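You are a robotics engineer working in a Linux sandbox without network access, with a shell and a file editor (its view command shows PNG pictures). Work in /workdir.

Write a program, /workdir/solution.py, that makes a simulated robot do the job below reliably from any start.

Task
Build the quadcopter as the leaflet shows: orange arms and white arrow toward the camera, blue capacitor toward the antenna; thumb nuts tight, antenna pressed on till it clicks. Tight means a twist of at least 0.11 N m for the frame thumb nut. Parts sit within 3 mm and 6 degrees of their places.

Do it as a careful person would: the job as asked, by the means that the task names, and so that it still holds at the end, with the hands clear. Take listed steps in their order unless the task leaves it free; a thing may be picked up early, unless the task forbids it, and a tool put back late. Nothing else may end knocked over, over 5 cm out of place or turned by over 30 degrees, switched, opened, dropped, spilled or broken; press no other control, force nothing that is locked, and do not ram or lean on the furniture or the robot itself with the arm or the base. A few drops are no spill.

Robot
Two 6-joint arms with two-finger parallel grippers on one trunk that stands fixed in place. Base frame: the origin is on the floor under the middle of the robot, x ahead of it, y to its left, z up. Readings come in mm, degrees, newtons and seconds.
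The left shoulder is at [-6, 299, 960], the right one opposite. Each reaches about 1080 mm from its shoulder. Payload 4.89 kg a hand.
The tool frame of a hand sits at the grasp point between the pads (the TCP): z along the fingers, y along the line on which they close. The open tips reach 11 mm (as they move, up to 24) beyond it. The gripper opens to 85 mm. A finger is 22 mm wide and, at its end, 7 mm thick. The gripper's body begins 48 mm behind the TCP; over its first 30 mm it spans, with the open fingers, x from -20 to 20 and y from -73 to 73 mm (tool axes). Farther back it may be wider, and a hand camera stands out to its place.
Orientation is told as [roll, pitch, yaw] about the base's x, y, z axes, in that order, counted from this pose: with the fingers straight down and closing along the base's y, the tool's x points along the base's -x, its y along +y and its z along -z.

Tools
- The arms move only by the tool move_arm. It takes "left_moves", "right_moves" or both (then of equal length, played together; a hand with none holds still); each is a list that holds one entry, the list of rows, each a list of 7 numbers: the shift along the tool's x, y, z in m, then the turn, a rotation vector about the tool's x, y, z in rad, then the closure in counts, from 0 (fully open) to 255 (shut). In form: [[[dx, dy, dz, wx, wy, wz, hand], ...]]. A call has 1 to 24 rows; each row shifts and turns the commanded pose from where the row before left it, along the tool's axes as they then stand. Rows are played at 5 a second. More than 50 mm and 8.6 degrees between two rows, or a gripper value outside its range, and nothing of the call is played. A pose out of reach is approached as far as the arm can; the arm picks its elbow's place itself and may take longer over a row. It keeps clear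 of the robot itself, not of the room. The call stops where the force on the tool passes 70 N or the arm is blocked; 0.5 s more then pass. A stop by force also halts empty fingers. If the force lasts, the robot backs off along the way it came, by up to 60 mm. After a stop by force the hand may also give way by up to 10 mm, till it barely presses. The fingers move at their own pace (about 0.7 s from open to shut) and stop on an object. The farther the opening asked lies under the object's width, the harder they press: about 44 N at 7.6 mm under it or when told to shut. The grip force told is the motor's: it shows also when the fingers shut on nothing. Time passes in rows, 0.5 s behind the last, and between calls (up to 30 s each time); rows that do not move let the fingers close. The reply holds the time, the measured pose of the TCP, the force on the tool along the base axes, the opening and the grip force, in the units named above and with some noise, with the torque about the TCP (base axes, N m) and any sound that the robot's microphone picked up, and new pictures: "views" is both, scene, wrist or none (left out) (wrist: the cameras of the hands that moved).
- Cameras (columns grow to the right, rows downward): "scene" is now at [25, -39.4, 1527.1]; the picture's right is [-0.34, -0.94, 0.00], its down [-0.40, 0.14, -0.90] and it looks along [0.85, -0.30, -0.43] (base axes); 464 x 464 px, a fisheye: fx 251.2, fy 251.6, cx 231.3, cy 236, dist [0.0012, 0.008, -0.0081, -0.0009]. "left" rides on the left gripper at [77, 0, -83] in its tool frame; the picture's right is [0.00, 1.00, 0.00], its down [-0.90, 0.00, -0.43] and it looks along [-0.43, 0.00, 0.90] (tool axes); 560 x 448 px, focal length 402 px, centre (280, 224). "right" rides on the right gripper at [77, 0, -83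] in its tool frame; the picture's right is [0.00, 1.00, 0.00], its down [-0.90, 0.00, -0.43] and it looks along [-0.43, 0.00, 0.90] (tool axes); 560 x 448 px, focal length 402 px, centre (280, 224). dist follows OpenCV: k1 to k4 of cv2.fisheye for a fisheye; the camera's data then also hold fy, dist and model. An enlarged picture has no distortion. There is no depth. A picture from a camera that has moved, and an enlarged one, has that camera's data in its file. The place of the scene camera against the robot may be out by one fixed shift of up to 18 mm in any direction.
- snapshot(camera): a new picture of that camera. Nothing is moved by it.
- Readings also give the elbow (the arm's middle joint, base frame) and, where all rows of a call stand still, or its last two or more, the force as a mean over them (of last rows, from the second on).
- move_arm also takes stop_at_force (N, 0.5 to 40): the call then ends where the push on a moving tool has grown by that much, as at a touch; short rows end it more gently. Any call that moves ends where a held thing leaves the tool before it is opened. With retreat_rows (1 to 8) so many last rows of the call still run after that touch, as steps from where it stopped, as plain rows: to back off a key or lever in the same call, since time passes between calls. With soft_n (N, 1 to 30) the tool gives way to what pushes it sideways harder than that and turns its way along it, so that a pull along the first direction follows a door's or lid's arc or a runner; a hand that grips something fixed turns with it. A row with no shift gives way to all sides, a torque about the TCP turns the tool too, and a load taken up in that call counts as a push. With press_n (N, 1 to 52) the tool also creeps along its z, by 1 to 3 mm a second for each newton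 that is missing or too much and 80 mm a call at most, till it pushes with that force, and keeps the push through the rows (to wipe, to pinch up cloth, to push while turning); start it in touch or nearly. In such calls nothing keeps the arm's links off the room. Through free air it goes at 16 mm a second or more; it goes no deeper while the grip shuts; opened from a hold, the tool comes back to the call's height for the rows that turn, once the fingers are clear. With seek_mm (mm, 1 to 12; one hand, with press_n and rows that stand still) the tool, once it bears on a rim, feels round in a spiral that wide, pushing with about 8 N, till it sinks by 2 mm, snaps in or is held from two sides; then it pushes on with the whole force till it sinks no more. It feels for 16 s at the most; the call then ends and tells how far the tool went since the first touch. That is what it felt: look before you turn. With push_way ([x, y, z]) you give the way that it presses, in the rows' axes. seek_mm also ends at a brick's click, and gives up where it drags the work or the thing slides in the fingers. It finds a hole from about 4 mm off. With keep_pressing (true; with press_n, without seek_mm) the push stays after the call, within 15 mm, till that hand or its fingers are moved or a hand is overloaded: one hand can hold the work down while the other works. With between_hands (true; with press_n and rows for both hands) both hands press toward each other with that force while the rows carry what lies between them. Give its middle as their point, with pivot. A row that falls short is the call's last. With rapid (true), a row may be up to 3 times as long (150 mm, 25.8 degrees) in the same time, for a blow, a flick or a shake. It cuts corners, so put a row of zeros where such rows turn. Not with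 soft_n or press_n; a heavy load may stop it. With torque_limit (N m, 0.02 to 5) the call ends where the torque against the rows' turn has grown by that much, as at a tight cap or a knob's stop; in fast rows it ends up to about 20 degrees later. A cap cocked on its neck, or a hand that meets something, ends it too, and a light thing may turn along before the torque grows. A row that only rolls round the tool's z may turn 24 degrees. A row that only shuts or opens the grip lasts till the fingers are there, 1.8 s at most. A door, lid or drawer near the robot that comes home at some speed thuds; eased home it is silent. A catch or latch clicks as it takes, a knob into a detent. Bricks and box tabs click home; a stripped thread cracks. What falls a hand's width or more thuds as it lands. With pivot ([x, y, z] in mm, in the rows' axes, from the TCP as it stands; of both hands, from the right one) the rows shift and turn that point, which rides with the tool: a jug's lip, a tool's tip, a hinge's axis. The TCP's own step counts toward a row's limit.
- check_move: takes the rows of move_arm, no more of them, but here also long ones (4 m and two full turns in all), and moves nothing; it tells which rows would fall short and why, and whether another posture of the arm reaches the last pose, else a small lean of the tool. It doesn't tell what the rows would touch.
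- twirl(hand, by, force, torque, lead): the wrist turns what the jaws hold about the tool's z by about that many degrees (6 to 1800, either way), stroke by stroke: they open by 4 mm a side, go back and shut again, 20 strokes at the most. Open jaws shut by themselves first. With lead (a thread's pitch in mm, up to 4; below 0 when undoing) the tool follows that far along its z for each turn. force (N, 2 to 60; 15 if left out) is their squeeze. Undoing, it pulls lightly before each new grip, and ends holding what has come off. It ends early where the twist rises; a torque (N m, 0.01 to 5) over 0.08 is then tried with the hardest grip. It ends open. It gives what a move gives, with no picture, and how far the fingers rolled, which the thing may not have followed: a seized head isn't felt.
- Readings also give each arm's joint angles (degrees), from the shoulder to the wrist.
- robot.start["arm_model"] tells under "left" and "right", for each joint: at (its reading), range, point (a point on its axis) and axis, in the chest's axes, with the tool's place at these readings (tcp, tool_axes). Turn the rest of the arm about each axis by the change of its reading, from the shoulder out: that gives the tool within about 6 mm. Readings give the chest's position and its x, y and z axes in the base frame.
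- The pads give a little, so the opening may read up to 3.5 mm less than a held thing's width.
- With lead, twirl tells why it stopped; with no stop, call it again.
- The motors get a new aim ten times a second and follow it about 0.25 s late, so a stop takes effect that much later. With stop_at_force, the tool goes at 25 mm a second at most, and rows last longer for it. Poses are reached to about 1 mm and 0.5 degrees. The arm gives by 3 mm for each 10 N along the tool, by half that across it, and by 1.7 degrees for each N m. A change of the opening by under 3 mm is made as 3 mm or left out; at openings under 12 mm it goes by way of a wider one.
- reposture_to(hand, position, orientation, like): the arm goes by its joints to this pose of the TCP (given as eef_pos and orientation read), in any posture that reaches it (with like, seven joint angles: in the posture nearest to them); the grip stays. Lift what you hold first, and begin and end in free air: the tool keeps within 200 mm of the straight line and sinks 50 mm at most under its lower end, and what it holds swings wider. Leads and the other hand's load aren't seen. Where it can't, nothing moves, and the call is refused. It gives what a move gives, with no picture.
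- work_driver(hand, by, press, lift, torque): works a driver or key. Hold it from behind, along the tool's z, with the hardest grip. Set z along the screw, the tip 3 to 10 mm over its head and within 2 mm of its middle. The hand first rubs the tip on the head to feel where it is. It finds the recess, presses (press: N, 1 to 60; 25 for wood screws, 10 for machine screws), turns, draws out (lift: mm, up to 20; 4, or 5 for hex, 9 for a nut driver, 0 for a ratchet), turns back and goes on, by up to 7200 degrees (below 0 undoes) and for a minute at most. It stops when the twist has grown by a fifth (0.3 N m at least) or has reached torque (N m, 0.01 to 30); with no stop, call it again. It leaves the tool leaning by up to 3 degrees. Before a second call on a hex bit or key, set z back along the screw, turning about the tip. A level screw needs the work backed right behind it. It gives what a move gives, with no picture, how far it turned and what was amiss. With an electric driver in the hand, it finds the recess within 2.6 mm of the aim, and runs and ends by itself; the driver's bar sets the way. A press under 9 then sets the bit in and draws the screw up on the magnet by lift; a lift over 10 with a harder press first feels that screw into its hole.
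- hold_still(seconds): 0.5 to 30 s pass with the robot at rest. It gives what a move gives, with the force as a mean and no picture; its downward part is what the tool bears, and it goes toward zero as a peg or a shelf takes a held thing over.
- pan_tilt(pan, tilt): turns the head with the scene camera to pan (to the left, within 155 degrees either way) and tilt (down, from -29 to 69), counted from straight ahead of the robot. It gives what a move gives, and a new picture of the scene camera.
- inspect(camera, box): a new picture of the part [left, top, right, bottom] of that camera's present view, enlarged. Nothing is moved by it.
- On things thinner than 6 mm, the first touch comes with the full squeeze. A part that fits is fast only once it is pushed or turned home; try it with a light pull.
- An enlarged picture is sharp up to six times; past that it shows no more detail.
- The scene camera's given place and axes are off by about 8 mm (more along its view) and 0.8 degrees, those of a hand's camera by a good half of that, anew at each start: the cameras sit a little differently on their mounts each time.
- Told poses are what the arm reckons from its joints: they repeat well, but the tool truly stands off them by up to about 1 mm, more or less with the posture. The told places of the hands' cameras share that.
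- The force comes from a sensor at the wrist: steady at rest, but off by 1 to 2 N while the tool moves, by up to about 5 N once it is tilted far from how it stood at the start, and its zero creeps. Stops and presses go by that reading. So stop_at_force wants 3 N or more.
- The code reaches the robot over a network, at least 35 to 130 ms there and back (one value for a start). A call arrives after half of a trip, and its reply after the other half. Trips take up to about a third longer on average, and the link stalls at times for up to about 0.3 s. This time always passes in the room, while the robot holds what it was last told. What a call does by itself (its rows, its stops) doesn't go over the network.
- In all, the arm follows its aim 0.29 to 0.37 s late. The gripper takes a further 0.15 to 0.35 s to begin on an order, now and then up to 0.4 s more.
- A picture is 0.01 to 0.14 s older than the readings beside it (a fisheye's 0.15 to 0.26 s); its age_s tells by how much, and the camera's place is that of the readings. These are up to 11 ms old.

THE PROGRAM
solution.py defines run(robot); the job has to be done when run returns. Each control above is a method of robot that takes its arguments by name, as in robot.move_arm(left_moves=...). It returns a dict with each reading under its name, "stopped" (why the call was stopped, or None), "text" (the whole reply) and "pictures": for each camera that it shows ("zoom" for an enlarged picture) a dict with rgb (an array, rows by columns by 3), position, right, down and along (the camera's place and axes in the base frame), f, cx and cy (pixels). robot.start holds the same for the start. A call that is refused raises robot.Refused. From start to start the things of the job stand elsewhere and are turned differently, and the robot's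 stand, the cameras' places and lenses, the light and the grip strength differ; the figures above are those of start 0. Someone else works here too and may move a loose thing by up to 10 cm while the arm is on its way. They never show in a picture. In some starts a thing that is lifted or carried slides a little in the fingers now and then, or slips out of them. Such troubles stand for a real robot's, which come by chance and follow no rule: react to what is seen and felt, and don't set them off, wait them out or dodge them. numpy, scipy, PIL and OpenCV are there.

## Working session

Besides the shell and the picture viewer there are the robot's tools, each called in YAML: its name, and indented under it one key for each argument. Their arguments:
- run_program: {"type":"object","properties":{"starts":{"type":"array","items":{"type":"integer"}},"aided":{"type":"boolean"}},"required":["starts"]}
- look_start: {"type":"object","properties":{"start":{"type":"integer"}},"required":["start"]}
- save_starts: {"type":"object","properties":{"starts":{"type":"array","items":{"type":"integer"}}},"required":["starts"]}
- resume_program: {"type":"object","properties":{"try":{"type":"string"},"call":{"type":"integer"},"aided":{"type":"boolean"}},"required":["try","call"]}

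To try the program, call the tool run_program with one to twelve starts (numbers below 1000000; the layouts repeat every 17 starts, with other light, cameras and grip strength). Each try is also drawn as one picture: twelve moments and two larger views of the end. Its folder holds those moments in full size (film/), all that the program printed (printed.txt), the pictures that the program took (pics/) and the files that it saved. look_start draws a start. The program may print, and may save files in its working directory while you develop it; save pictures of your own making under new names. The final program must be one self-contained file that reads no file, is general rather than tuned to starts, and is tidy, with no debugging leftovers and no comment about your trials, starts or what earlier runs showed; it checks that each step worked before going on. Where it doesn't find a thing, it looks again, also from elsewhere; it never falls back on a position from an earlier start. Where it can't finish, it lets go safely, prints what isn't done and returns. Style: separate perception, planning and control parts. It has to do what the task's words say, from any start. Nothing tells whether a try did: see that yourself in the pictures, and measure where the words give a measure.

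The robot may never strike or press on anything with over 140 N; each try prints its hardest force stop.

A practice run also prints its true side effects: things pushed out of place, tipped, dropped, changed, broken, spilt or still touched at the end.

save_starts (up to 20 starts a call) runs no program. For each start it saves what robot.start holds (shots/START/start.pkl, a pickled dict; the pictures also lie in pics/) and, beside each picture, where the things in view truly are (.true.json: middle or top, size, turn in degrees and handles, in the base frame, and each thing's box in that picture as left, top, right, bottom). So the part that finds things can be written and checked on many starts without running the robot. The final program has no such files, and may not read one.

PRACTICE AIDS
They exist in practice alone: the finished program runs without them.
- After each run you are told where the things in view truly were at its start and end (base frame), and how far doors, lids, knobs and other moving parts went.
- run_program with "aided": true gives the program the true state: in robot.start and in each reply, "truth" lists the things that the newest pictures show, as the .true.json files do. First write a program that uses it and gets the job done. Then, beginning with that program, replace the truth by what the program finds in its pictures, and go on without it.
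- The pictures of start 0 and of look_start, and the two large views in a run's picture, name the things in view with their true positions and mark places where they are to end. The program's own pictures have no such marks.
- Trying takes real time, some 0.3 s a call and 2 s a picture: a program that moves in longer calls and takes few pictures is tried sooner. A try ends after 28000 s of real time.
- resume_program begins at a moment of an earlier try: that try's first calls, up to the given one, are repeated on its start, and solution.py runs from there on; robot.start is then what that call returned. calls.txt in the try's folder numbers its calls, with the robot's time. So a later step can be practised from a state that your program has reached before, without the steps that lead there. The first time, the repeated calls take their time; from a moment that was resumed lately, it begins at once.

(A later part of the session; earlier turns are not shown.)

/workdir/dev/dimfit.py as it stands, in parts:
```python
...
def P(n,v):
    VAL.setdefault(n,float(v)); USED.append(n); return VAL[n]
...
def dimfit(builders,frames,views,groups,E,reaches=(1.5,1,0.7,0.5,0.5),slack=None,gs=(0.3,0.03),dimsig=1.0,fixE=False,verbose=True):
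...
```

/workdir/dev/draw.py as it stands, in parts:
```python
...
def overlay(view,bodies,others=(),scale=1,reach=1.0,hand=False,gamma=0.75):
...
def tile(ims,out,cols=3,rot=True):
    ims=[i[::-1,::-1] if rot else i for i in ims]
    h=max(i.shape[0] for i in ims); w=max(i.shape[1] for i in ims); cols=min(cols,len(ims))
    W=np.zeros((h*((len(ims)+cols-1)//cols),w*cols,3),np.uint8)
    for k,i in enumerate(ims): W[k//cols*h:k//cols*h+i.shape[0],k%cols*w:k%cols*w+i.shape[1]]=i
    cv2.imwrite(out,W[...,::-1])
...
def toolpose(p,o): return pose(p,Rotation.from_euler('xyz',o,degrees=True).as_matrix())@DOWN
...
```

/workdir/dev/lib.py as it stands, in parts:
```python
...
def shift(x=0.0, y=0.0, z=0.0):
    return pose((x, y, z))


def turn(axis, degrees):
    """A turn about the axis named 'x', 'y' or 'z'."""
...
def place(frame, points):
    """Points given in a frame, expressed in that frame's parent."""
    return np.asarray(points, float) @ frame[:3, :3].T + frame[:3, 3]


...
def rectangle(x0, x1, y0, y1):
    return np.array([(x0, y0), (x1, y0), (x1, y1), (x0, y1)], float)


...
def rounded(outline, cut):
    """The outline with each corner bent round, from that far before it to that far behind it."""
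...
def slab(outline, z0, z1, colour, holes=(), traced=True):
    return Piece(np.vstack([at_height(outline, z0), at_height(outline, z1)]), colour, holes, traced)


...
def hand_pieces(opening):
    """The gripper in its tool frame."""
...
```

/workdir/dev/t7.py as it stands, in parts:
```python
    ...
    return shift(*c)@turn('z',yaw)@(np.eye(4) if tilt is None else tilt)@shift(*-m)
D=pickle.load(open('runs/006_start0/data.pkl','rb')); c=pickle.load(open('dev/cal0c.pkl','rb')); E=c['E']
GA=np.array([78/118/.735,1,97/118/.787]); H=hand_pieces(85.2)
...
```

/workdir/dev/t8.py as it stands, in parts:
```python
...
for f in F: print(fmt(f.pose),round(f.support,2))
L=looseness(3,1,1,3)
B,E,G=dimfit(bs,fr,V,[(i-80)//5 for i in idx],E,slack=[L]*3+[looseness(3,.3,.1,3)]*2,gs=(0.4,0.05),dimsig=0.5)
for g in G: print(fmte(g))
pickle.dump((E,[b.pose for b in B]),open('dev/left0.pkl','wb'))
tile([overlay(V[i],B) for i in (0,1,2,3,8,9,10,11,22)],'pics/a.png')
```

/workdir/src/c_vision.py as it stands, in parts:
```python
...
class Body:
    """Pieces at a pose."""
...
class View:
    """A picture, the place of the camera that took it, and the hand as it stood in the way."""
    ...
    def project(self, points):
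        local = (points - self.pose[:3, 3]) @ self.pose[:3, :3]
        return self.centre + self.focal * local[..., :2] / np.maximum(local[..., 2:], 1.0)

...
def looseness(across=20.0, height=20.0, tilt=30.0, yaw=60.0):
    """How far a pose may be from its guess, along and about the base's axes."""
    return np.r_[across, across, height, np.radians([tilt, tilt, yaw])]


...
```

View /workdir/pics/a.png

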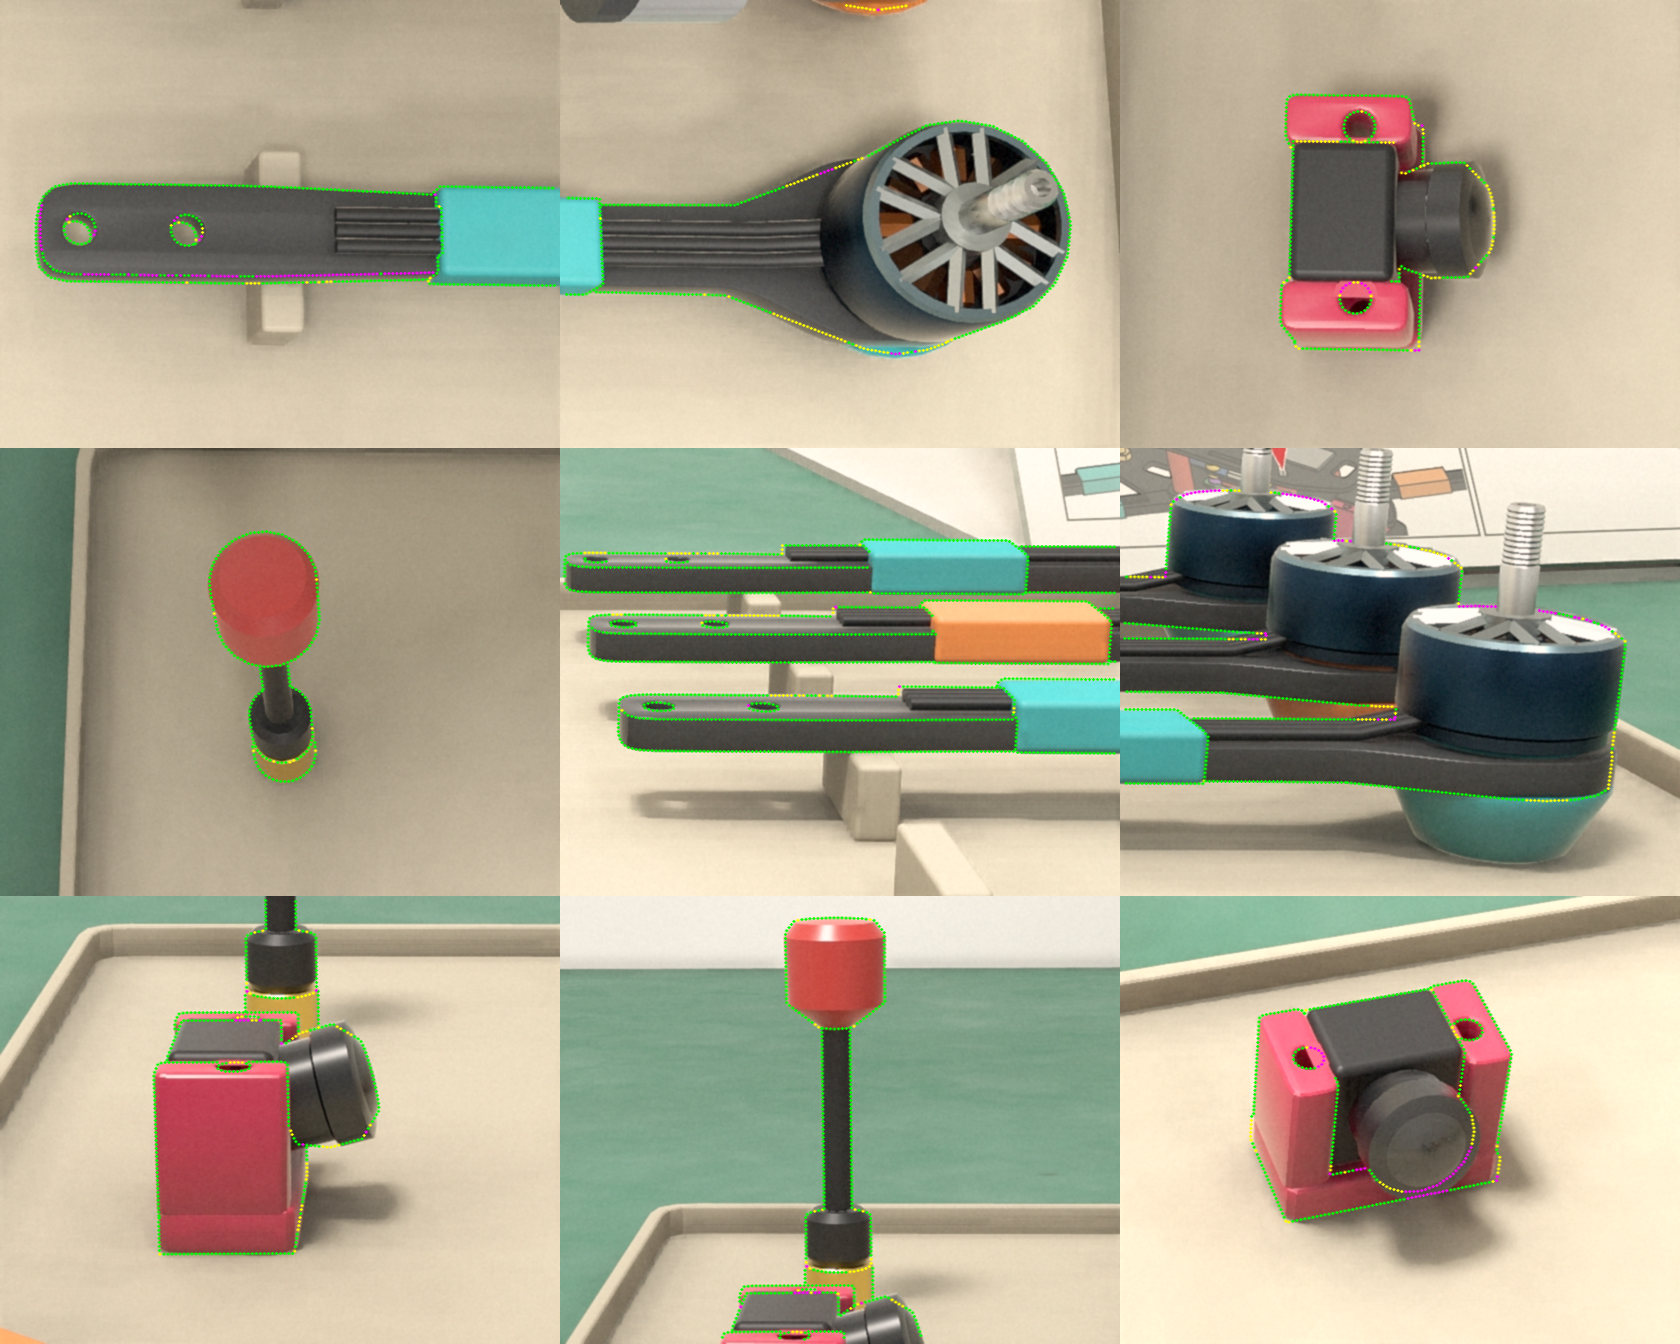

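View /workdir/pics/b.png

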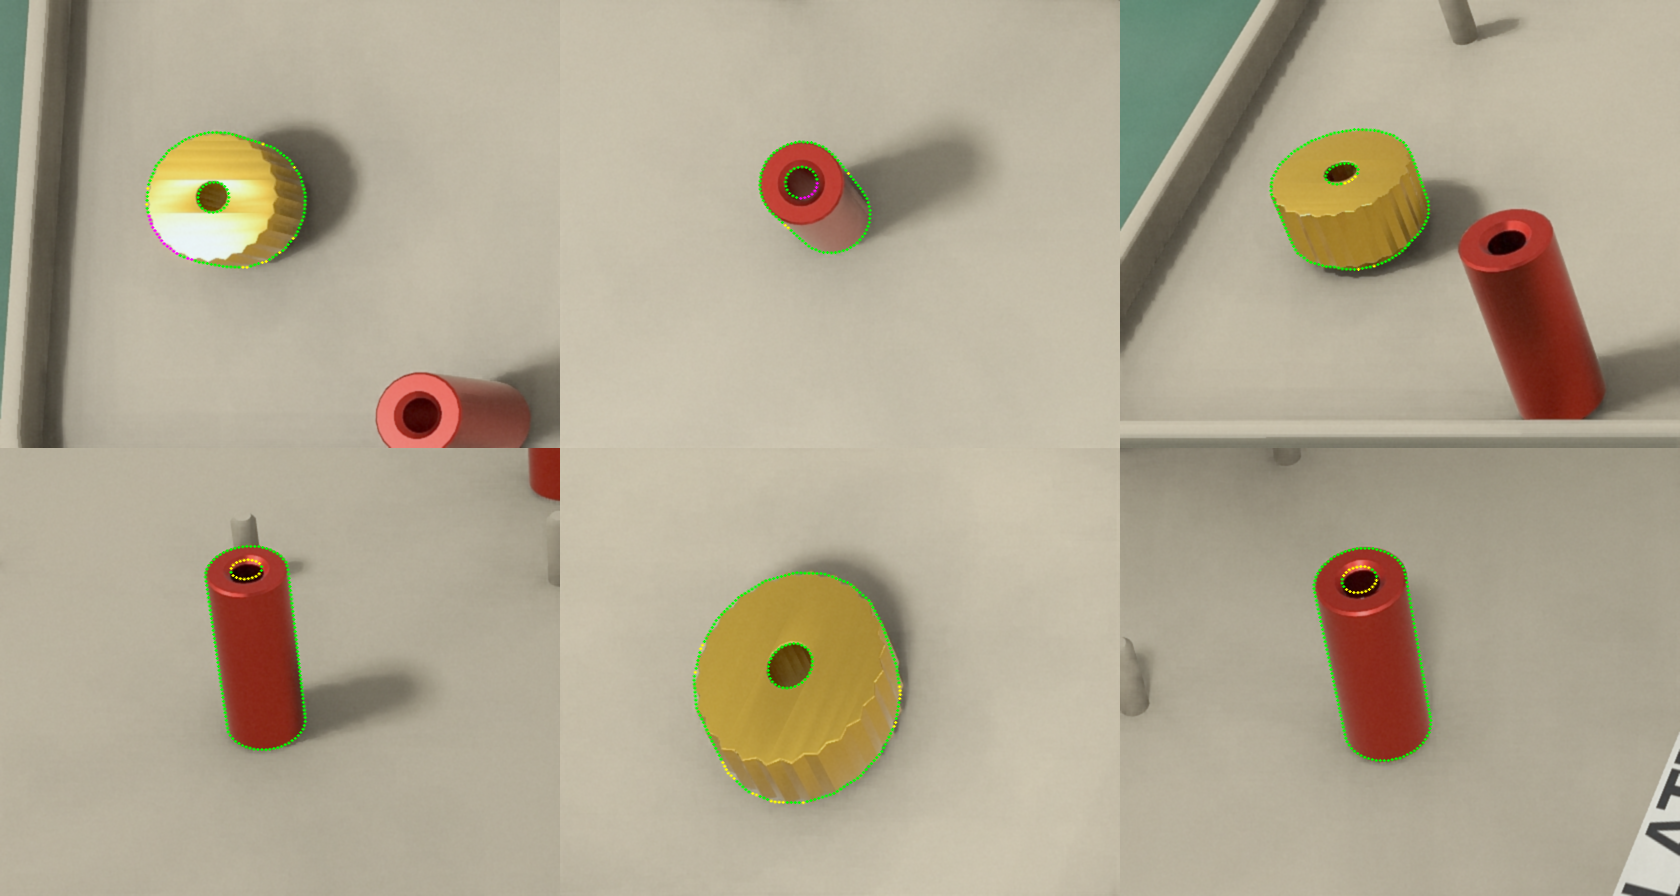

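```bash
cd /workdir && sed -i 's/^L=looseness(3,1,1,3)/import dimfit as df; df.FOC=0.02\nL=looseness(3,1,1,3)/; s/dimsig=0.5)/dimsig=0.5,reaches=(1.5,1,1,1,0.7,0.5,0.5,0.5))/' dev/t8.py && python3 dev/t8.py | tail -22; python3 - <<'E'
import pickle,numpy as np
D=pickle.load(open('runs/006_start0/data.pkl','rb'))
for i in range(80,120,5): print(D[i]['pose'][:2],D[i]['pic']['f'],D[i]['pic'].keys())
import glob,json
print([json.load(open(f)).get('f') or json.load(open(f)) for f in sorted(glob.glob('shots/*/pics/000_left.json'))][:17])
print([json.load(open(f)).get('f') or json.load(open(f)) for f in sorted(glob.glob('shots/*/pics/000_scene.json'))][:17])
E
```

```text
1.5 [-1.33 -0.32 -6.19] [-0.113  0.218  0.052] foc -0.0007 [0.77 0.77 0.84 0.71 0.85] med 0.091
1 [-1.48 -0.41 -5.87] [-0.121  0.245 -0.003] foc -0.0019 [0.78 0.79 0.84 0.73 0.89] med 0.081
1 [-1.63 -0.33 -5.56] [-0.111  0.269 -0.017] foc -0.0024 [0.79 0.8  0.83 0.72 0.89] med 0.079
1 [-1.54 -0.41 -5.71] [-0.121  0.256 -0.012] foc -0.0024 [0.79 0.81 0.83 0.72 0.9 ] med 0.079
0.7 [-1.41 -0.41 -5.69] [-0.123  0.231 -0.001] foc -0.0015 [0.77 0.8  0.8  0.74 0.89] med 0.070
0.5 [-1.38 -0.44 -5.61] [-0.127  0.226 -0.006] foc -0.0016 [0.77 0.8  0.79 0.74 0.89] med 0.062
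0.5 [-1.42 -0.43 -5.57] [-0.124  0.232 -0.013] foc -0.0018 [0.77 0.8  0.8  0.73 0.89] med 0.060
0.5 [-1.44 -0.41 -5.53] [-0.121  0.236 -0.018] foc -0.0019 [0.78 0.81 0.8  0.73 0.89] med 0.060
mx=106.88(0.05) w35=5.57(0.02) w10=6.49(0.01) root=-20.52(0.04) w0=6.49(0.02) rc=4.39(0.09) sw=6.19(0.01) s0=34.97(0.04) s1=63.02(0.04) b0=0.02(0.01) ahole=4.45(0.03) sz0=0.03(0.02) sz1=6.89(0.02) w83=6.03(0.02) w63=5.81(0.03) pad=29.17(0.06) fd0=18.00(0.50) fd1=27.50(0.50) md=28.24(0.03) mz=20.68(0.04) ld=15.94(0.07) ll=8.42(0.06) lz=16.32(0.06) nx0=-9.93(0.05) nx1=7.60(0.05) ny=16.07(0.02) nb=4.65(0.29) bx0=-8.90(0.04) bx1=4.80(0.06) bz=24.58(0.05) cx0=-10.03(0.04) cx1=6.86(0.04) cy0=9.43(0.03) cz=23.97(0.04) chole=4.29(0.06) chy=11.74(0.05) gd=12.53(0.04) g1=9.04(0.05) bd=11.99(0.03) b1=18.29(0.07) bd2=8.00(0.50) b2=18.00(0.50) sd=5.13(0.02) c0=53.17(0.09) cd0=6.25(0.28) cd=17.71(0.04) c1=57.59(0.06) c2=70.05(0.08) cd3=14.65(0.13)
[884.81  48.94 754.36] yaw -90.80 lean 0.40
[834.02  49.67 754.38] yaw -90.85 lean 0.31
[935.6   48.18 754.29] yaw -90.85 lean 0.29
[810.78 130.91 743.16] yaw -90.95 lean 0.59
[898.16 129.82 743.53] yaw -3.23 lean 0.12
[-0.09 -0.05  0.44] [ 0.01  -0.019 -0.019]
[-0.16  0.19  0.58] [ 0.018  0.033 -0.012]
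[ 0.41 -0.15  0.62] [-0.011  0.018 -0.056]
[0.02 0.25 0.23] [ 0.034 -0.021  0.012]
[-0.18 -0.05  0.21] [-0.025  0.004  0.023]
[ 0.15 -0.05  0.31] [-0.012  0.017  0.02 ]
[-0.12 -0.25 -1.2 ] [-0.013 -0.018  0.013]
[-0.03  0.11 -1.18] [-0.    -0.014  0.019]
([805.5, 112.4, 978.0], [-0.1, 17.5, -0.1]) 401.5 dict_keys(['position', 'right', 'down', 'along', 'f', 'cx', 'cy', 'age_s', 'rgb'])
([673.5, 112.6, 932.3], [-0.2, -24.4, -0.1]) 401.5 dict_keys(['position', 'right', 'down', 'along', 'f', 'cx', 'cy', 'age_s', 'rgb'])
([619.2, 111.8, 859.4], [0.2, -51.5, 0.1]) 401.5 dict_keys(['position', 'right', 'down', 'along', 'f', 'cx', 'cy', 'age_s', 'rgb'])
([765.3, 222.1, 940.4], [5.4, -20.3, -81.9]) 401.5 dict_keys(['position', 'right', 'down', 'along', 'f', 'cx', 'cy', 'age_s', 'rgb'])
([761.3, 278.0, 877.8], [7.2, -45.0, -85.1]) 401.5 dict_keys(['position', 'right', 'down', 'along', 'f', 'cx', 'cy', 'age_s', 'rgb'])
([747.1, 7.4, 939.0], [-5.0, -21.1, 71.8]) 401.5 dict_keys(['position', 'right', 'down', 'along', 'f', 'cx', 'cy', 'age_s', 'rgb'])
([708.8, 177.5, 1055.4], [3.5, -3.3, -44.8]) 401.5 dict_keys(['position', 'right', 'down', 'along', 'f', 'cx', 'cy', 'age_s', 'rgb'])
([708.8, 46.8, 1055.6], [-3.4, -3.1, 44.9]) 401.5 dict_keys(['position', 'right', 'down', 'along', 'f', 'cx', 'cy', 'age_s', 'rgb'])
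[401.5, 401.5, 401.5, 401.5, 401.5, 401.5, 401.5, 401.5, 401.5, 401.5, 401.5, 401.5, 401.5, 401.5, 401.5, 401.5, 401.5]
[251.2, 251.2, 251.2, 251.2, 251.2, 251.2, 251.2, 251.2, 251.2, 251.2, 251.2, 251.2, 251.2, 251.2, 251.2, 251.2, 251.2]
```

```bash
cd /workdir && cat > dev/t9.py <<'E'
from dimfit import *
import json
from off import ortho,imsave
def tray(n):
    a,b=P('a',112),P(n+'b',135 if n=='l' else 140); rim=P(n+'rim',15)
    return [slab(rounded(rectangle(-a,a,-b,b),P('c',6)),0,rim,'tray')]
D=pickle.load(open('runs/006_start0/data.pkl','rb')); H=hand_pieces(85.2)
EL=pickle.load(open('dev/left0.pkl','rb'))[0]; ER=pickle.load(open('dev/cal0c.pkl','rb'))['E']
VL=[View(D[i]['pic'],EL,np.array([78/118/.62,1,97/118/.86]),Body(H,toolpose(*D[i]['pose'][:2]))) for i in range(80,120,5)]
VR=[View(D[i]['pic'],ER,np.array([78/118/.735,1,97/118/.787]),Body(H,toolpose(*D[i]['pose'][:2]))) for i in range(48,80,8)]
out=[]
for V,n,T in ((VL,'l',shift(851,37,740)@turn('z',-1)),(VR,'r',shift(861,-585,740))):
    B,E,G=dimfit([lambda:tray(n)],[T],V,list(range(len(V))),EL if n=='l' else ER,fixE=True,reaches=(10,8,6,4,2,1.5,1.5),slack=[looseness(10,.1,.01,5)],dimsig=3,verbose=False)
    T=B[0].pose; v=V[0]
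    for z in (4,15):
        xs=np.arange(125,-125,-.3); ys=np.arange(150,-150,-.3)
        X=place(T,np.stack([*np.meshgrid(xs,ys,indexing='ij'),np.full((len(xs),len(ys)),z)],-1))
        im=cv2.remap(v.rgb,v.project(X).astype(np.float32),None,cv2.INTER_CUBIC); im=(255*(im/255).clip(0,1)**.8).astype(np.uint8); g=im.copy()
        for x in range(-120,121,10): cv2.line(g,(0,int((125-x)/.3)),(999,int((125-x)/.3)),(0,0,255),1); cv2.putText(im,str(x),(0,int((125-x)/.3)),0,.4,(255,255,0)) if x%20==0 else 0
        for y in range(-140,141,10): cv2.line(g,(int((150-y)/.3),0),(int((150-y)/.3),999),(0,0,255),1); cv2.putText(im,str(y),(int((150-y)/.3)-10,12),0,.4,(255,255,0)) if y%20==0 else 0
        if z==15: out.append(cv2.addWeighted(im,.8,g,.2,0))
tile(out,'pics/a.png',2,rot=False)
E
python3 dev/t9.py
```

```text
a=113.05(0.08) lb=136.51(0.09) lrim=9.64(0.14) c=8.18(0.33)
[852.05  37.36 740.08] yaw -0.83 lean 0.01
a=113.43(0.14) rb=141.97(0.16) rrim=4.49(0.30) c=6.47(0.57)
[ 865.44 -585.37  740.46] yaw -0.09 lean 0.01
```

View /workdir/pics/a.png

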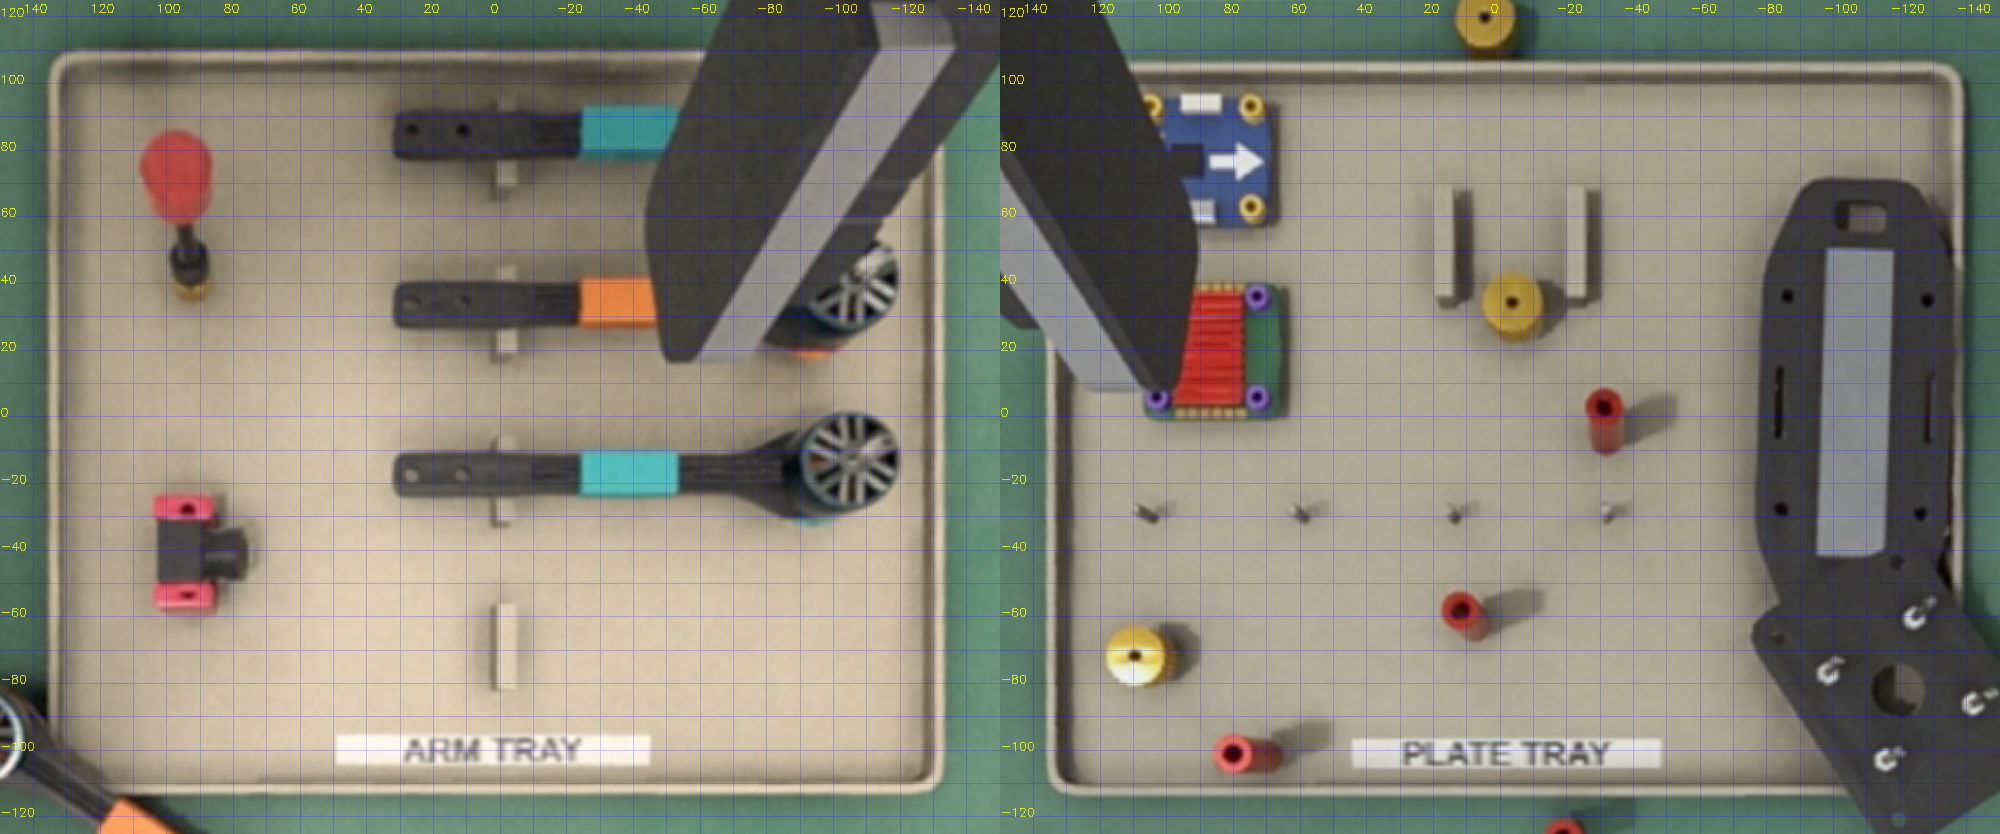

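```bash
cd /workdir && grep -h -o '{"name": "[a-z]* tray"[^}]*}' runs/00[45]_start*/truth.json shots/*/pics/*.true.json | sort | uniq | head -5; python3 - <<'E'
import re
s=open('/workdir/dev/t9.py').read()
s=s.replace("a,b=P('a',112),P(n+'b',135 if n=='l' else 140); rim=P(n+'rim',15)","a,b=112,(135 if n=='l' else 140); rim=P(n+'rim',10)")
s=s.replace("reaches=(10,8,6,4,2,1.5,1.5)","reaches=(3,2,1.5,1,1)").replace("if z==15: out.append(cv2.addWeighted(im,.8,g,.2,0))","if z==15: out+=[overlay(v,B,reach=1.5) for v in V[:3]]").replace("2,rot=False","3")
open('/workdir/dev/t10.py','w').write(s)
E
python3 dev/t10.py
```

```text
{"name": "arm tray", "centre": [811.0, 135.0, 747.0], "size": [270.0, 224.0, 15.0], "yaw": -90.0, "tilt": 0, "foot_top_z": [740.0, 755.0], "box": [110, 214, 174, 266]}
{"name": "arm tray", "centre": [811.0, 135.0, 747.0], "size": [270.0, 224.0, 15.0], "yaw": -90.0, "tilt": 0, "foot_top_z": [740.0, 755.0], "box": [255, 217, 550, 399]}
{"name": "arm tray", "centre": [811.0, 135.0, 747.0], "size": [270.0, 224.0, 15.0], "yaw": -90.0, "tilt": 0, "foot_top_z": [740.0, 755.0]}
{"name": "arm tray", "centre": [811.0, 85.0, 747.0], "size": [270.0, 224.0, 15.0], "yaw": -90.0, "tilt": 0, "foot_top_z": [740.0, 755.0], "box": [126, 232, 194, 282]}
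{"name": "arm tray", "centre": [811.0, 85.0, 747.0], "size": [270.0, 224.0, 15.0], "yaw": -90.0, "tilt": 0, "foot_top_z": [740.0, 755.0], "box": [248, 251, 495, 404]}
lrim=11.47(0.10) c=7.49(0.39)
[850.99  38.05 740.28] yaw -0.83 lean 0.01
rrim=9.94(0.14) c=9.05(0.29)
[ 862.06 -585.27  739.91] yaw -0.03 lean 0.01
```

View /workdir/pics/a.png

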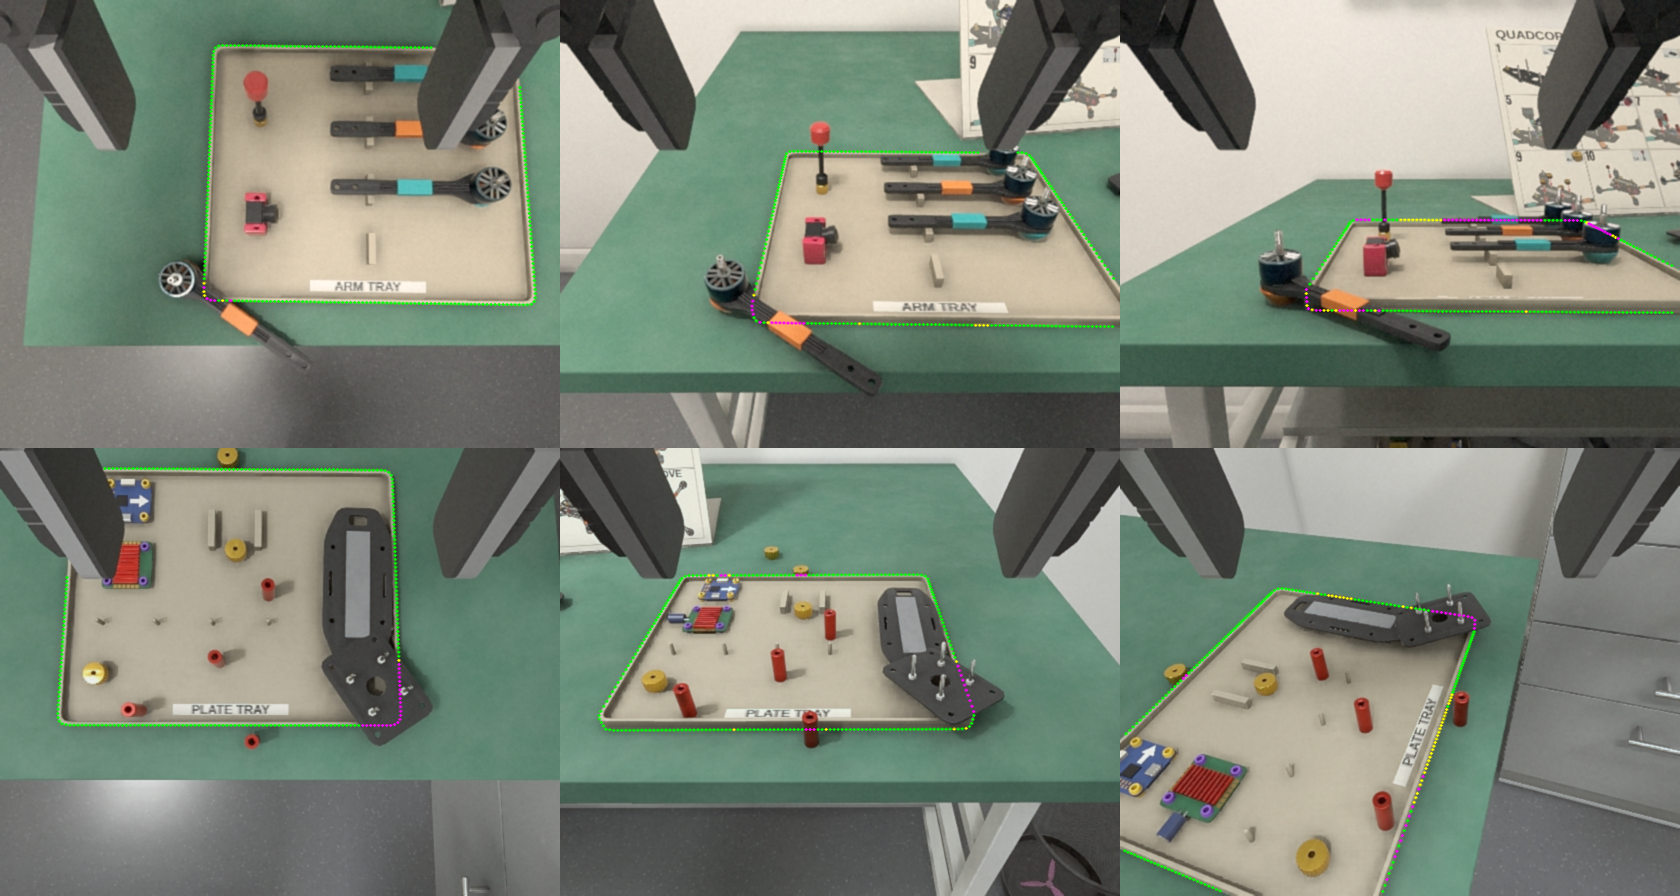

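```bash
cd /workdir && python3 - <<'E'
import pickle,numpy as np
s=pickle.load(open('shots/0/start.pkl','rb'))
print(s.keys()); 
for k,v in s['arm_model'].items(): print(k,v)
print(s['chest position'],s['chest axes'])
import json,glob
for i in range(17):
    T=json.load(open(glob.glob('runs/00[45]_start%d/truth.json'%i)[0]))
    g=lambda n:[(t['centre'][:2],t['yaw']) for t in T if t['name']==n]
    print(i,g('bottom plate'),g('arm tray'),g('plate tray'),g('quadcopter leaflet'),g('tail antenna'))
E
```

```text
dict_keys(['stopped', 'text', 'time', 'left_eef_pos', 'left_orientation', 'left_force', 'left_wrist_torque', 'left_gripper_width', 'left_grip_force', 'left_joint angles', 'left_elbow', 'right_eef_pos', 'right_orientation', 'right_force', 'right_wrist_torque', 'right_gripper_width', 'right_grip_force', 'right_joint angles', 'right_elbow', 'chest position', 'chest axes', 'head pan, tilt', 'pictures', 'arm_model'])
left {'at': [28.32, 21.53, 0.0, 79.15, 100.61, 89.99, 28.3], 'range': [[-170.0, 170.0], [-95.0, 112.0], [0.0, 0.0], [2.0, 164.0], [-66.0, 273.0], [-170.0, 170.0], [-175.0, 175.0]], 'point': [[60.0, 420.0, 0.0], [-5.5, 298.5, 0.0], [-5.5, 298.5, 0.0], [194.0, 339.9, 395.3], [533.1, 157.1, 322.7], [472.9, 45.3, 322.7], [560.8, -2.1, 222.6]], 'axis': [[0.0, 0.0, -1.0], [0.4743, 0.8803, 0.0], [0.0, 0.0, 0.0], [0.4743, 0.8803, 0.0], [-0.4743, -0.8803, 0.0], [0.8803, -0.4743, -0.0011], [0.0011, -0.0004, 1.0]], 'slides': [False, False, False, False, False, False, False], 'tcp': [560.6, -2.0, 80.5], 'tool_axes': [[-1.0, 0.0002, 0.0011], [0.0002, 1.0, 0.0004], [-0.0011, 0.0004, -1.0]]}
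right {'at': [-21.9, -2.23, 0.0, 113.61, 111.44, 89.96, -21.81], 'range': [[-170.0, 170.0], [-95.0, 112.0], [0.0, 0.0], [2.0, 164.0], [-66.0, 273.0], [-170.0, 170.0], [-175.0, 175.0]], 'point': [[60.0, -420.0, 0.0], [111.5, -292.0, 0.0], [111.5, -292.0, 0.0], [47.3, -407.3, 424.7], [386.0, -543.5, 281.8], [433.3, -425.7, 281.8], [526.2, -463.0, 181.9]], 'axis': [[0.0, 0.0, 1.0], [0.373, 0.9278, 0.0], [0.0, 0.0, 0.0], [0.373, 0.9278, 0.0], [-0.373, -0.9278, 0.0], [-0.9278, 0.373, -0.001], [0.0012, 0.0002, -1.0]], 'slides': [False, False, False, False, False, False, False], 'tcp': [526.4, -462.9, 39.8], 'tool_axes': [[-1.0, 0.0017, -0.0012], [0.0017, 1.0, 0.0002], [0.0012, 0.0002, -1.0]]}
[-0.0, -0.0, 960.0] [[1.0, -0.0004, 0.0], [0.0004, 1.0, 0.0], [0.0, 0.0, 1.0]]
0 [([908.0, -248.0], 100.0)] [] [] [([1135.0, -231.0], -81.0)] [([897.0, 129.0], -91.0)]
1 [([928.0, -282.0], 169.0)] [] [] [] [([946.0, 124.0], -87.0)]
2 [([849.0, -203.0], 154.0)] [([811.0, 85.0], -90.0)] [] [] [([855.0, 177.0], -90.0)]
3 [([849.0, -214.0], 77.0)] [] [] [] []
4 [([853.0, -244.0], 109.0)] [] [] [([1109.0, -271.0], -97.0)] [([855.0, 127.0], -90.0)]
5 [([818.0, -276.0], -36.0)] [] [] [] [([849.0, 123.0], -86.0)]
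6 [([806.0, -183.0], 107.0)] [] [] [] []
7 [([794.0, -189.0], -152.0)] [] [] [] []
8 [([897.0, -305.0], 115.0)] [] [] [([1084.0, -314.0], -87.0)] [([865.0, 126.0], -86.0)]
9 [([811.0, -256.0], -29.0)] [] [] [] []
10 [([905.0, -241.0], 69.0)] [] [] [] [([905.0, 127.0], -90.0)]
11 [([869.0, -168.0], -46.0)] [] [] [] []
12 [([757.0, -190.0], 59.0)] [] [] [] []
13 [([860.0, -306.0], 56.0)] [] [] [([1076.0, -223.0], -86.0)] [([855.0, 127.0], -90.0)]
14 [([834.0, -188.0], -106.0)] [] [] [] []
15 [([805.0, -138.0], -20.0)] [([811.0, 135.0], -90.0)] [] [] [([855.0, 227.0], -90.0)]
16 [([853.0, -198.0], 141.0)] [] [] [] []
```

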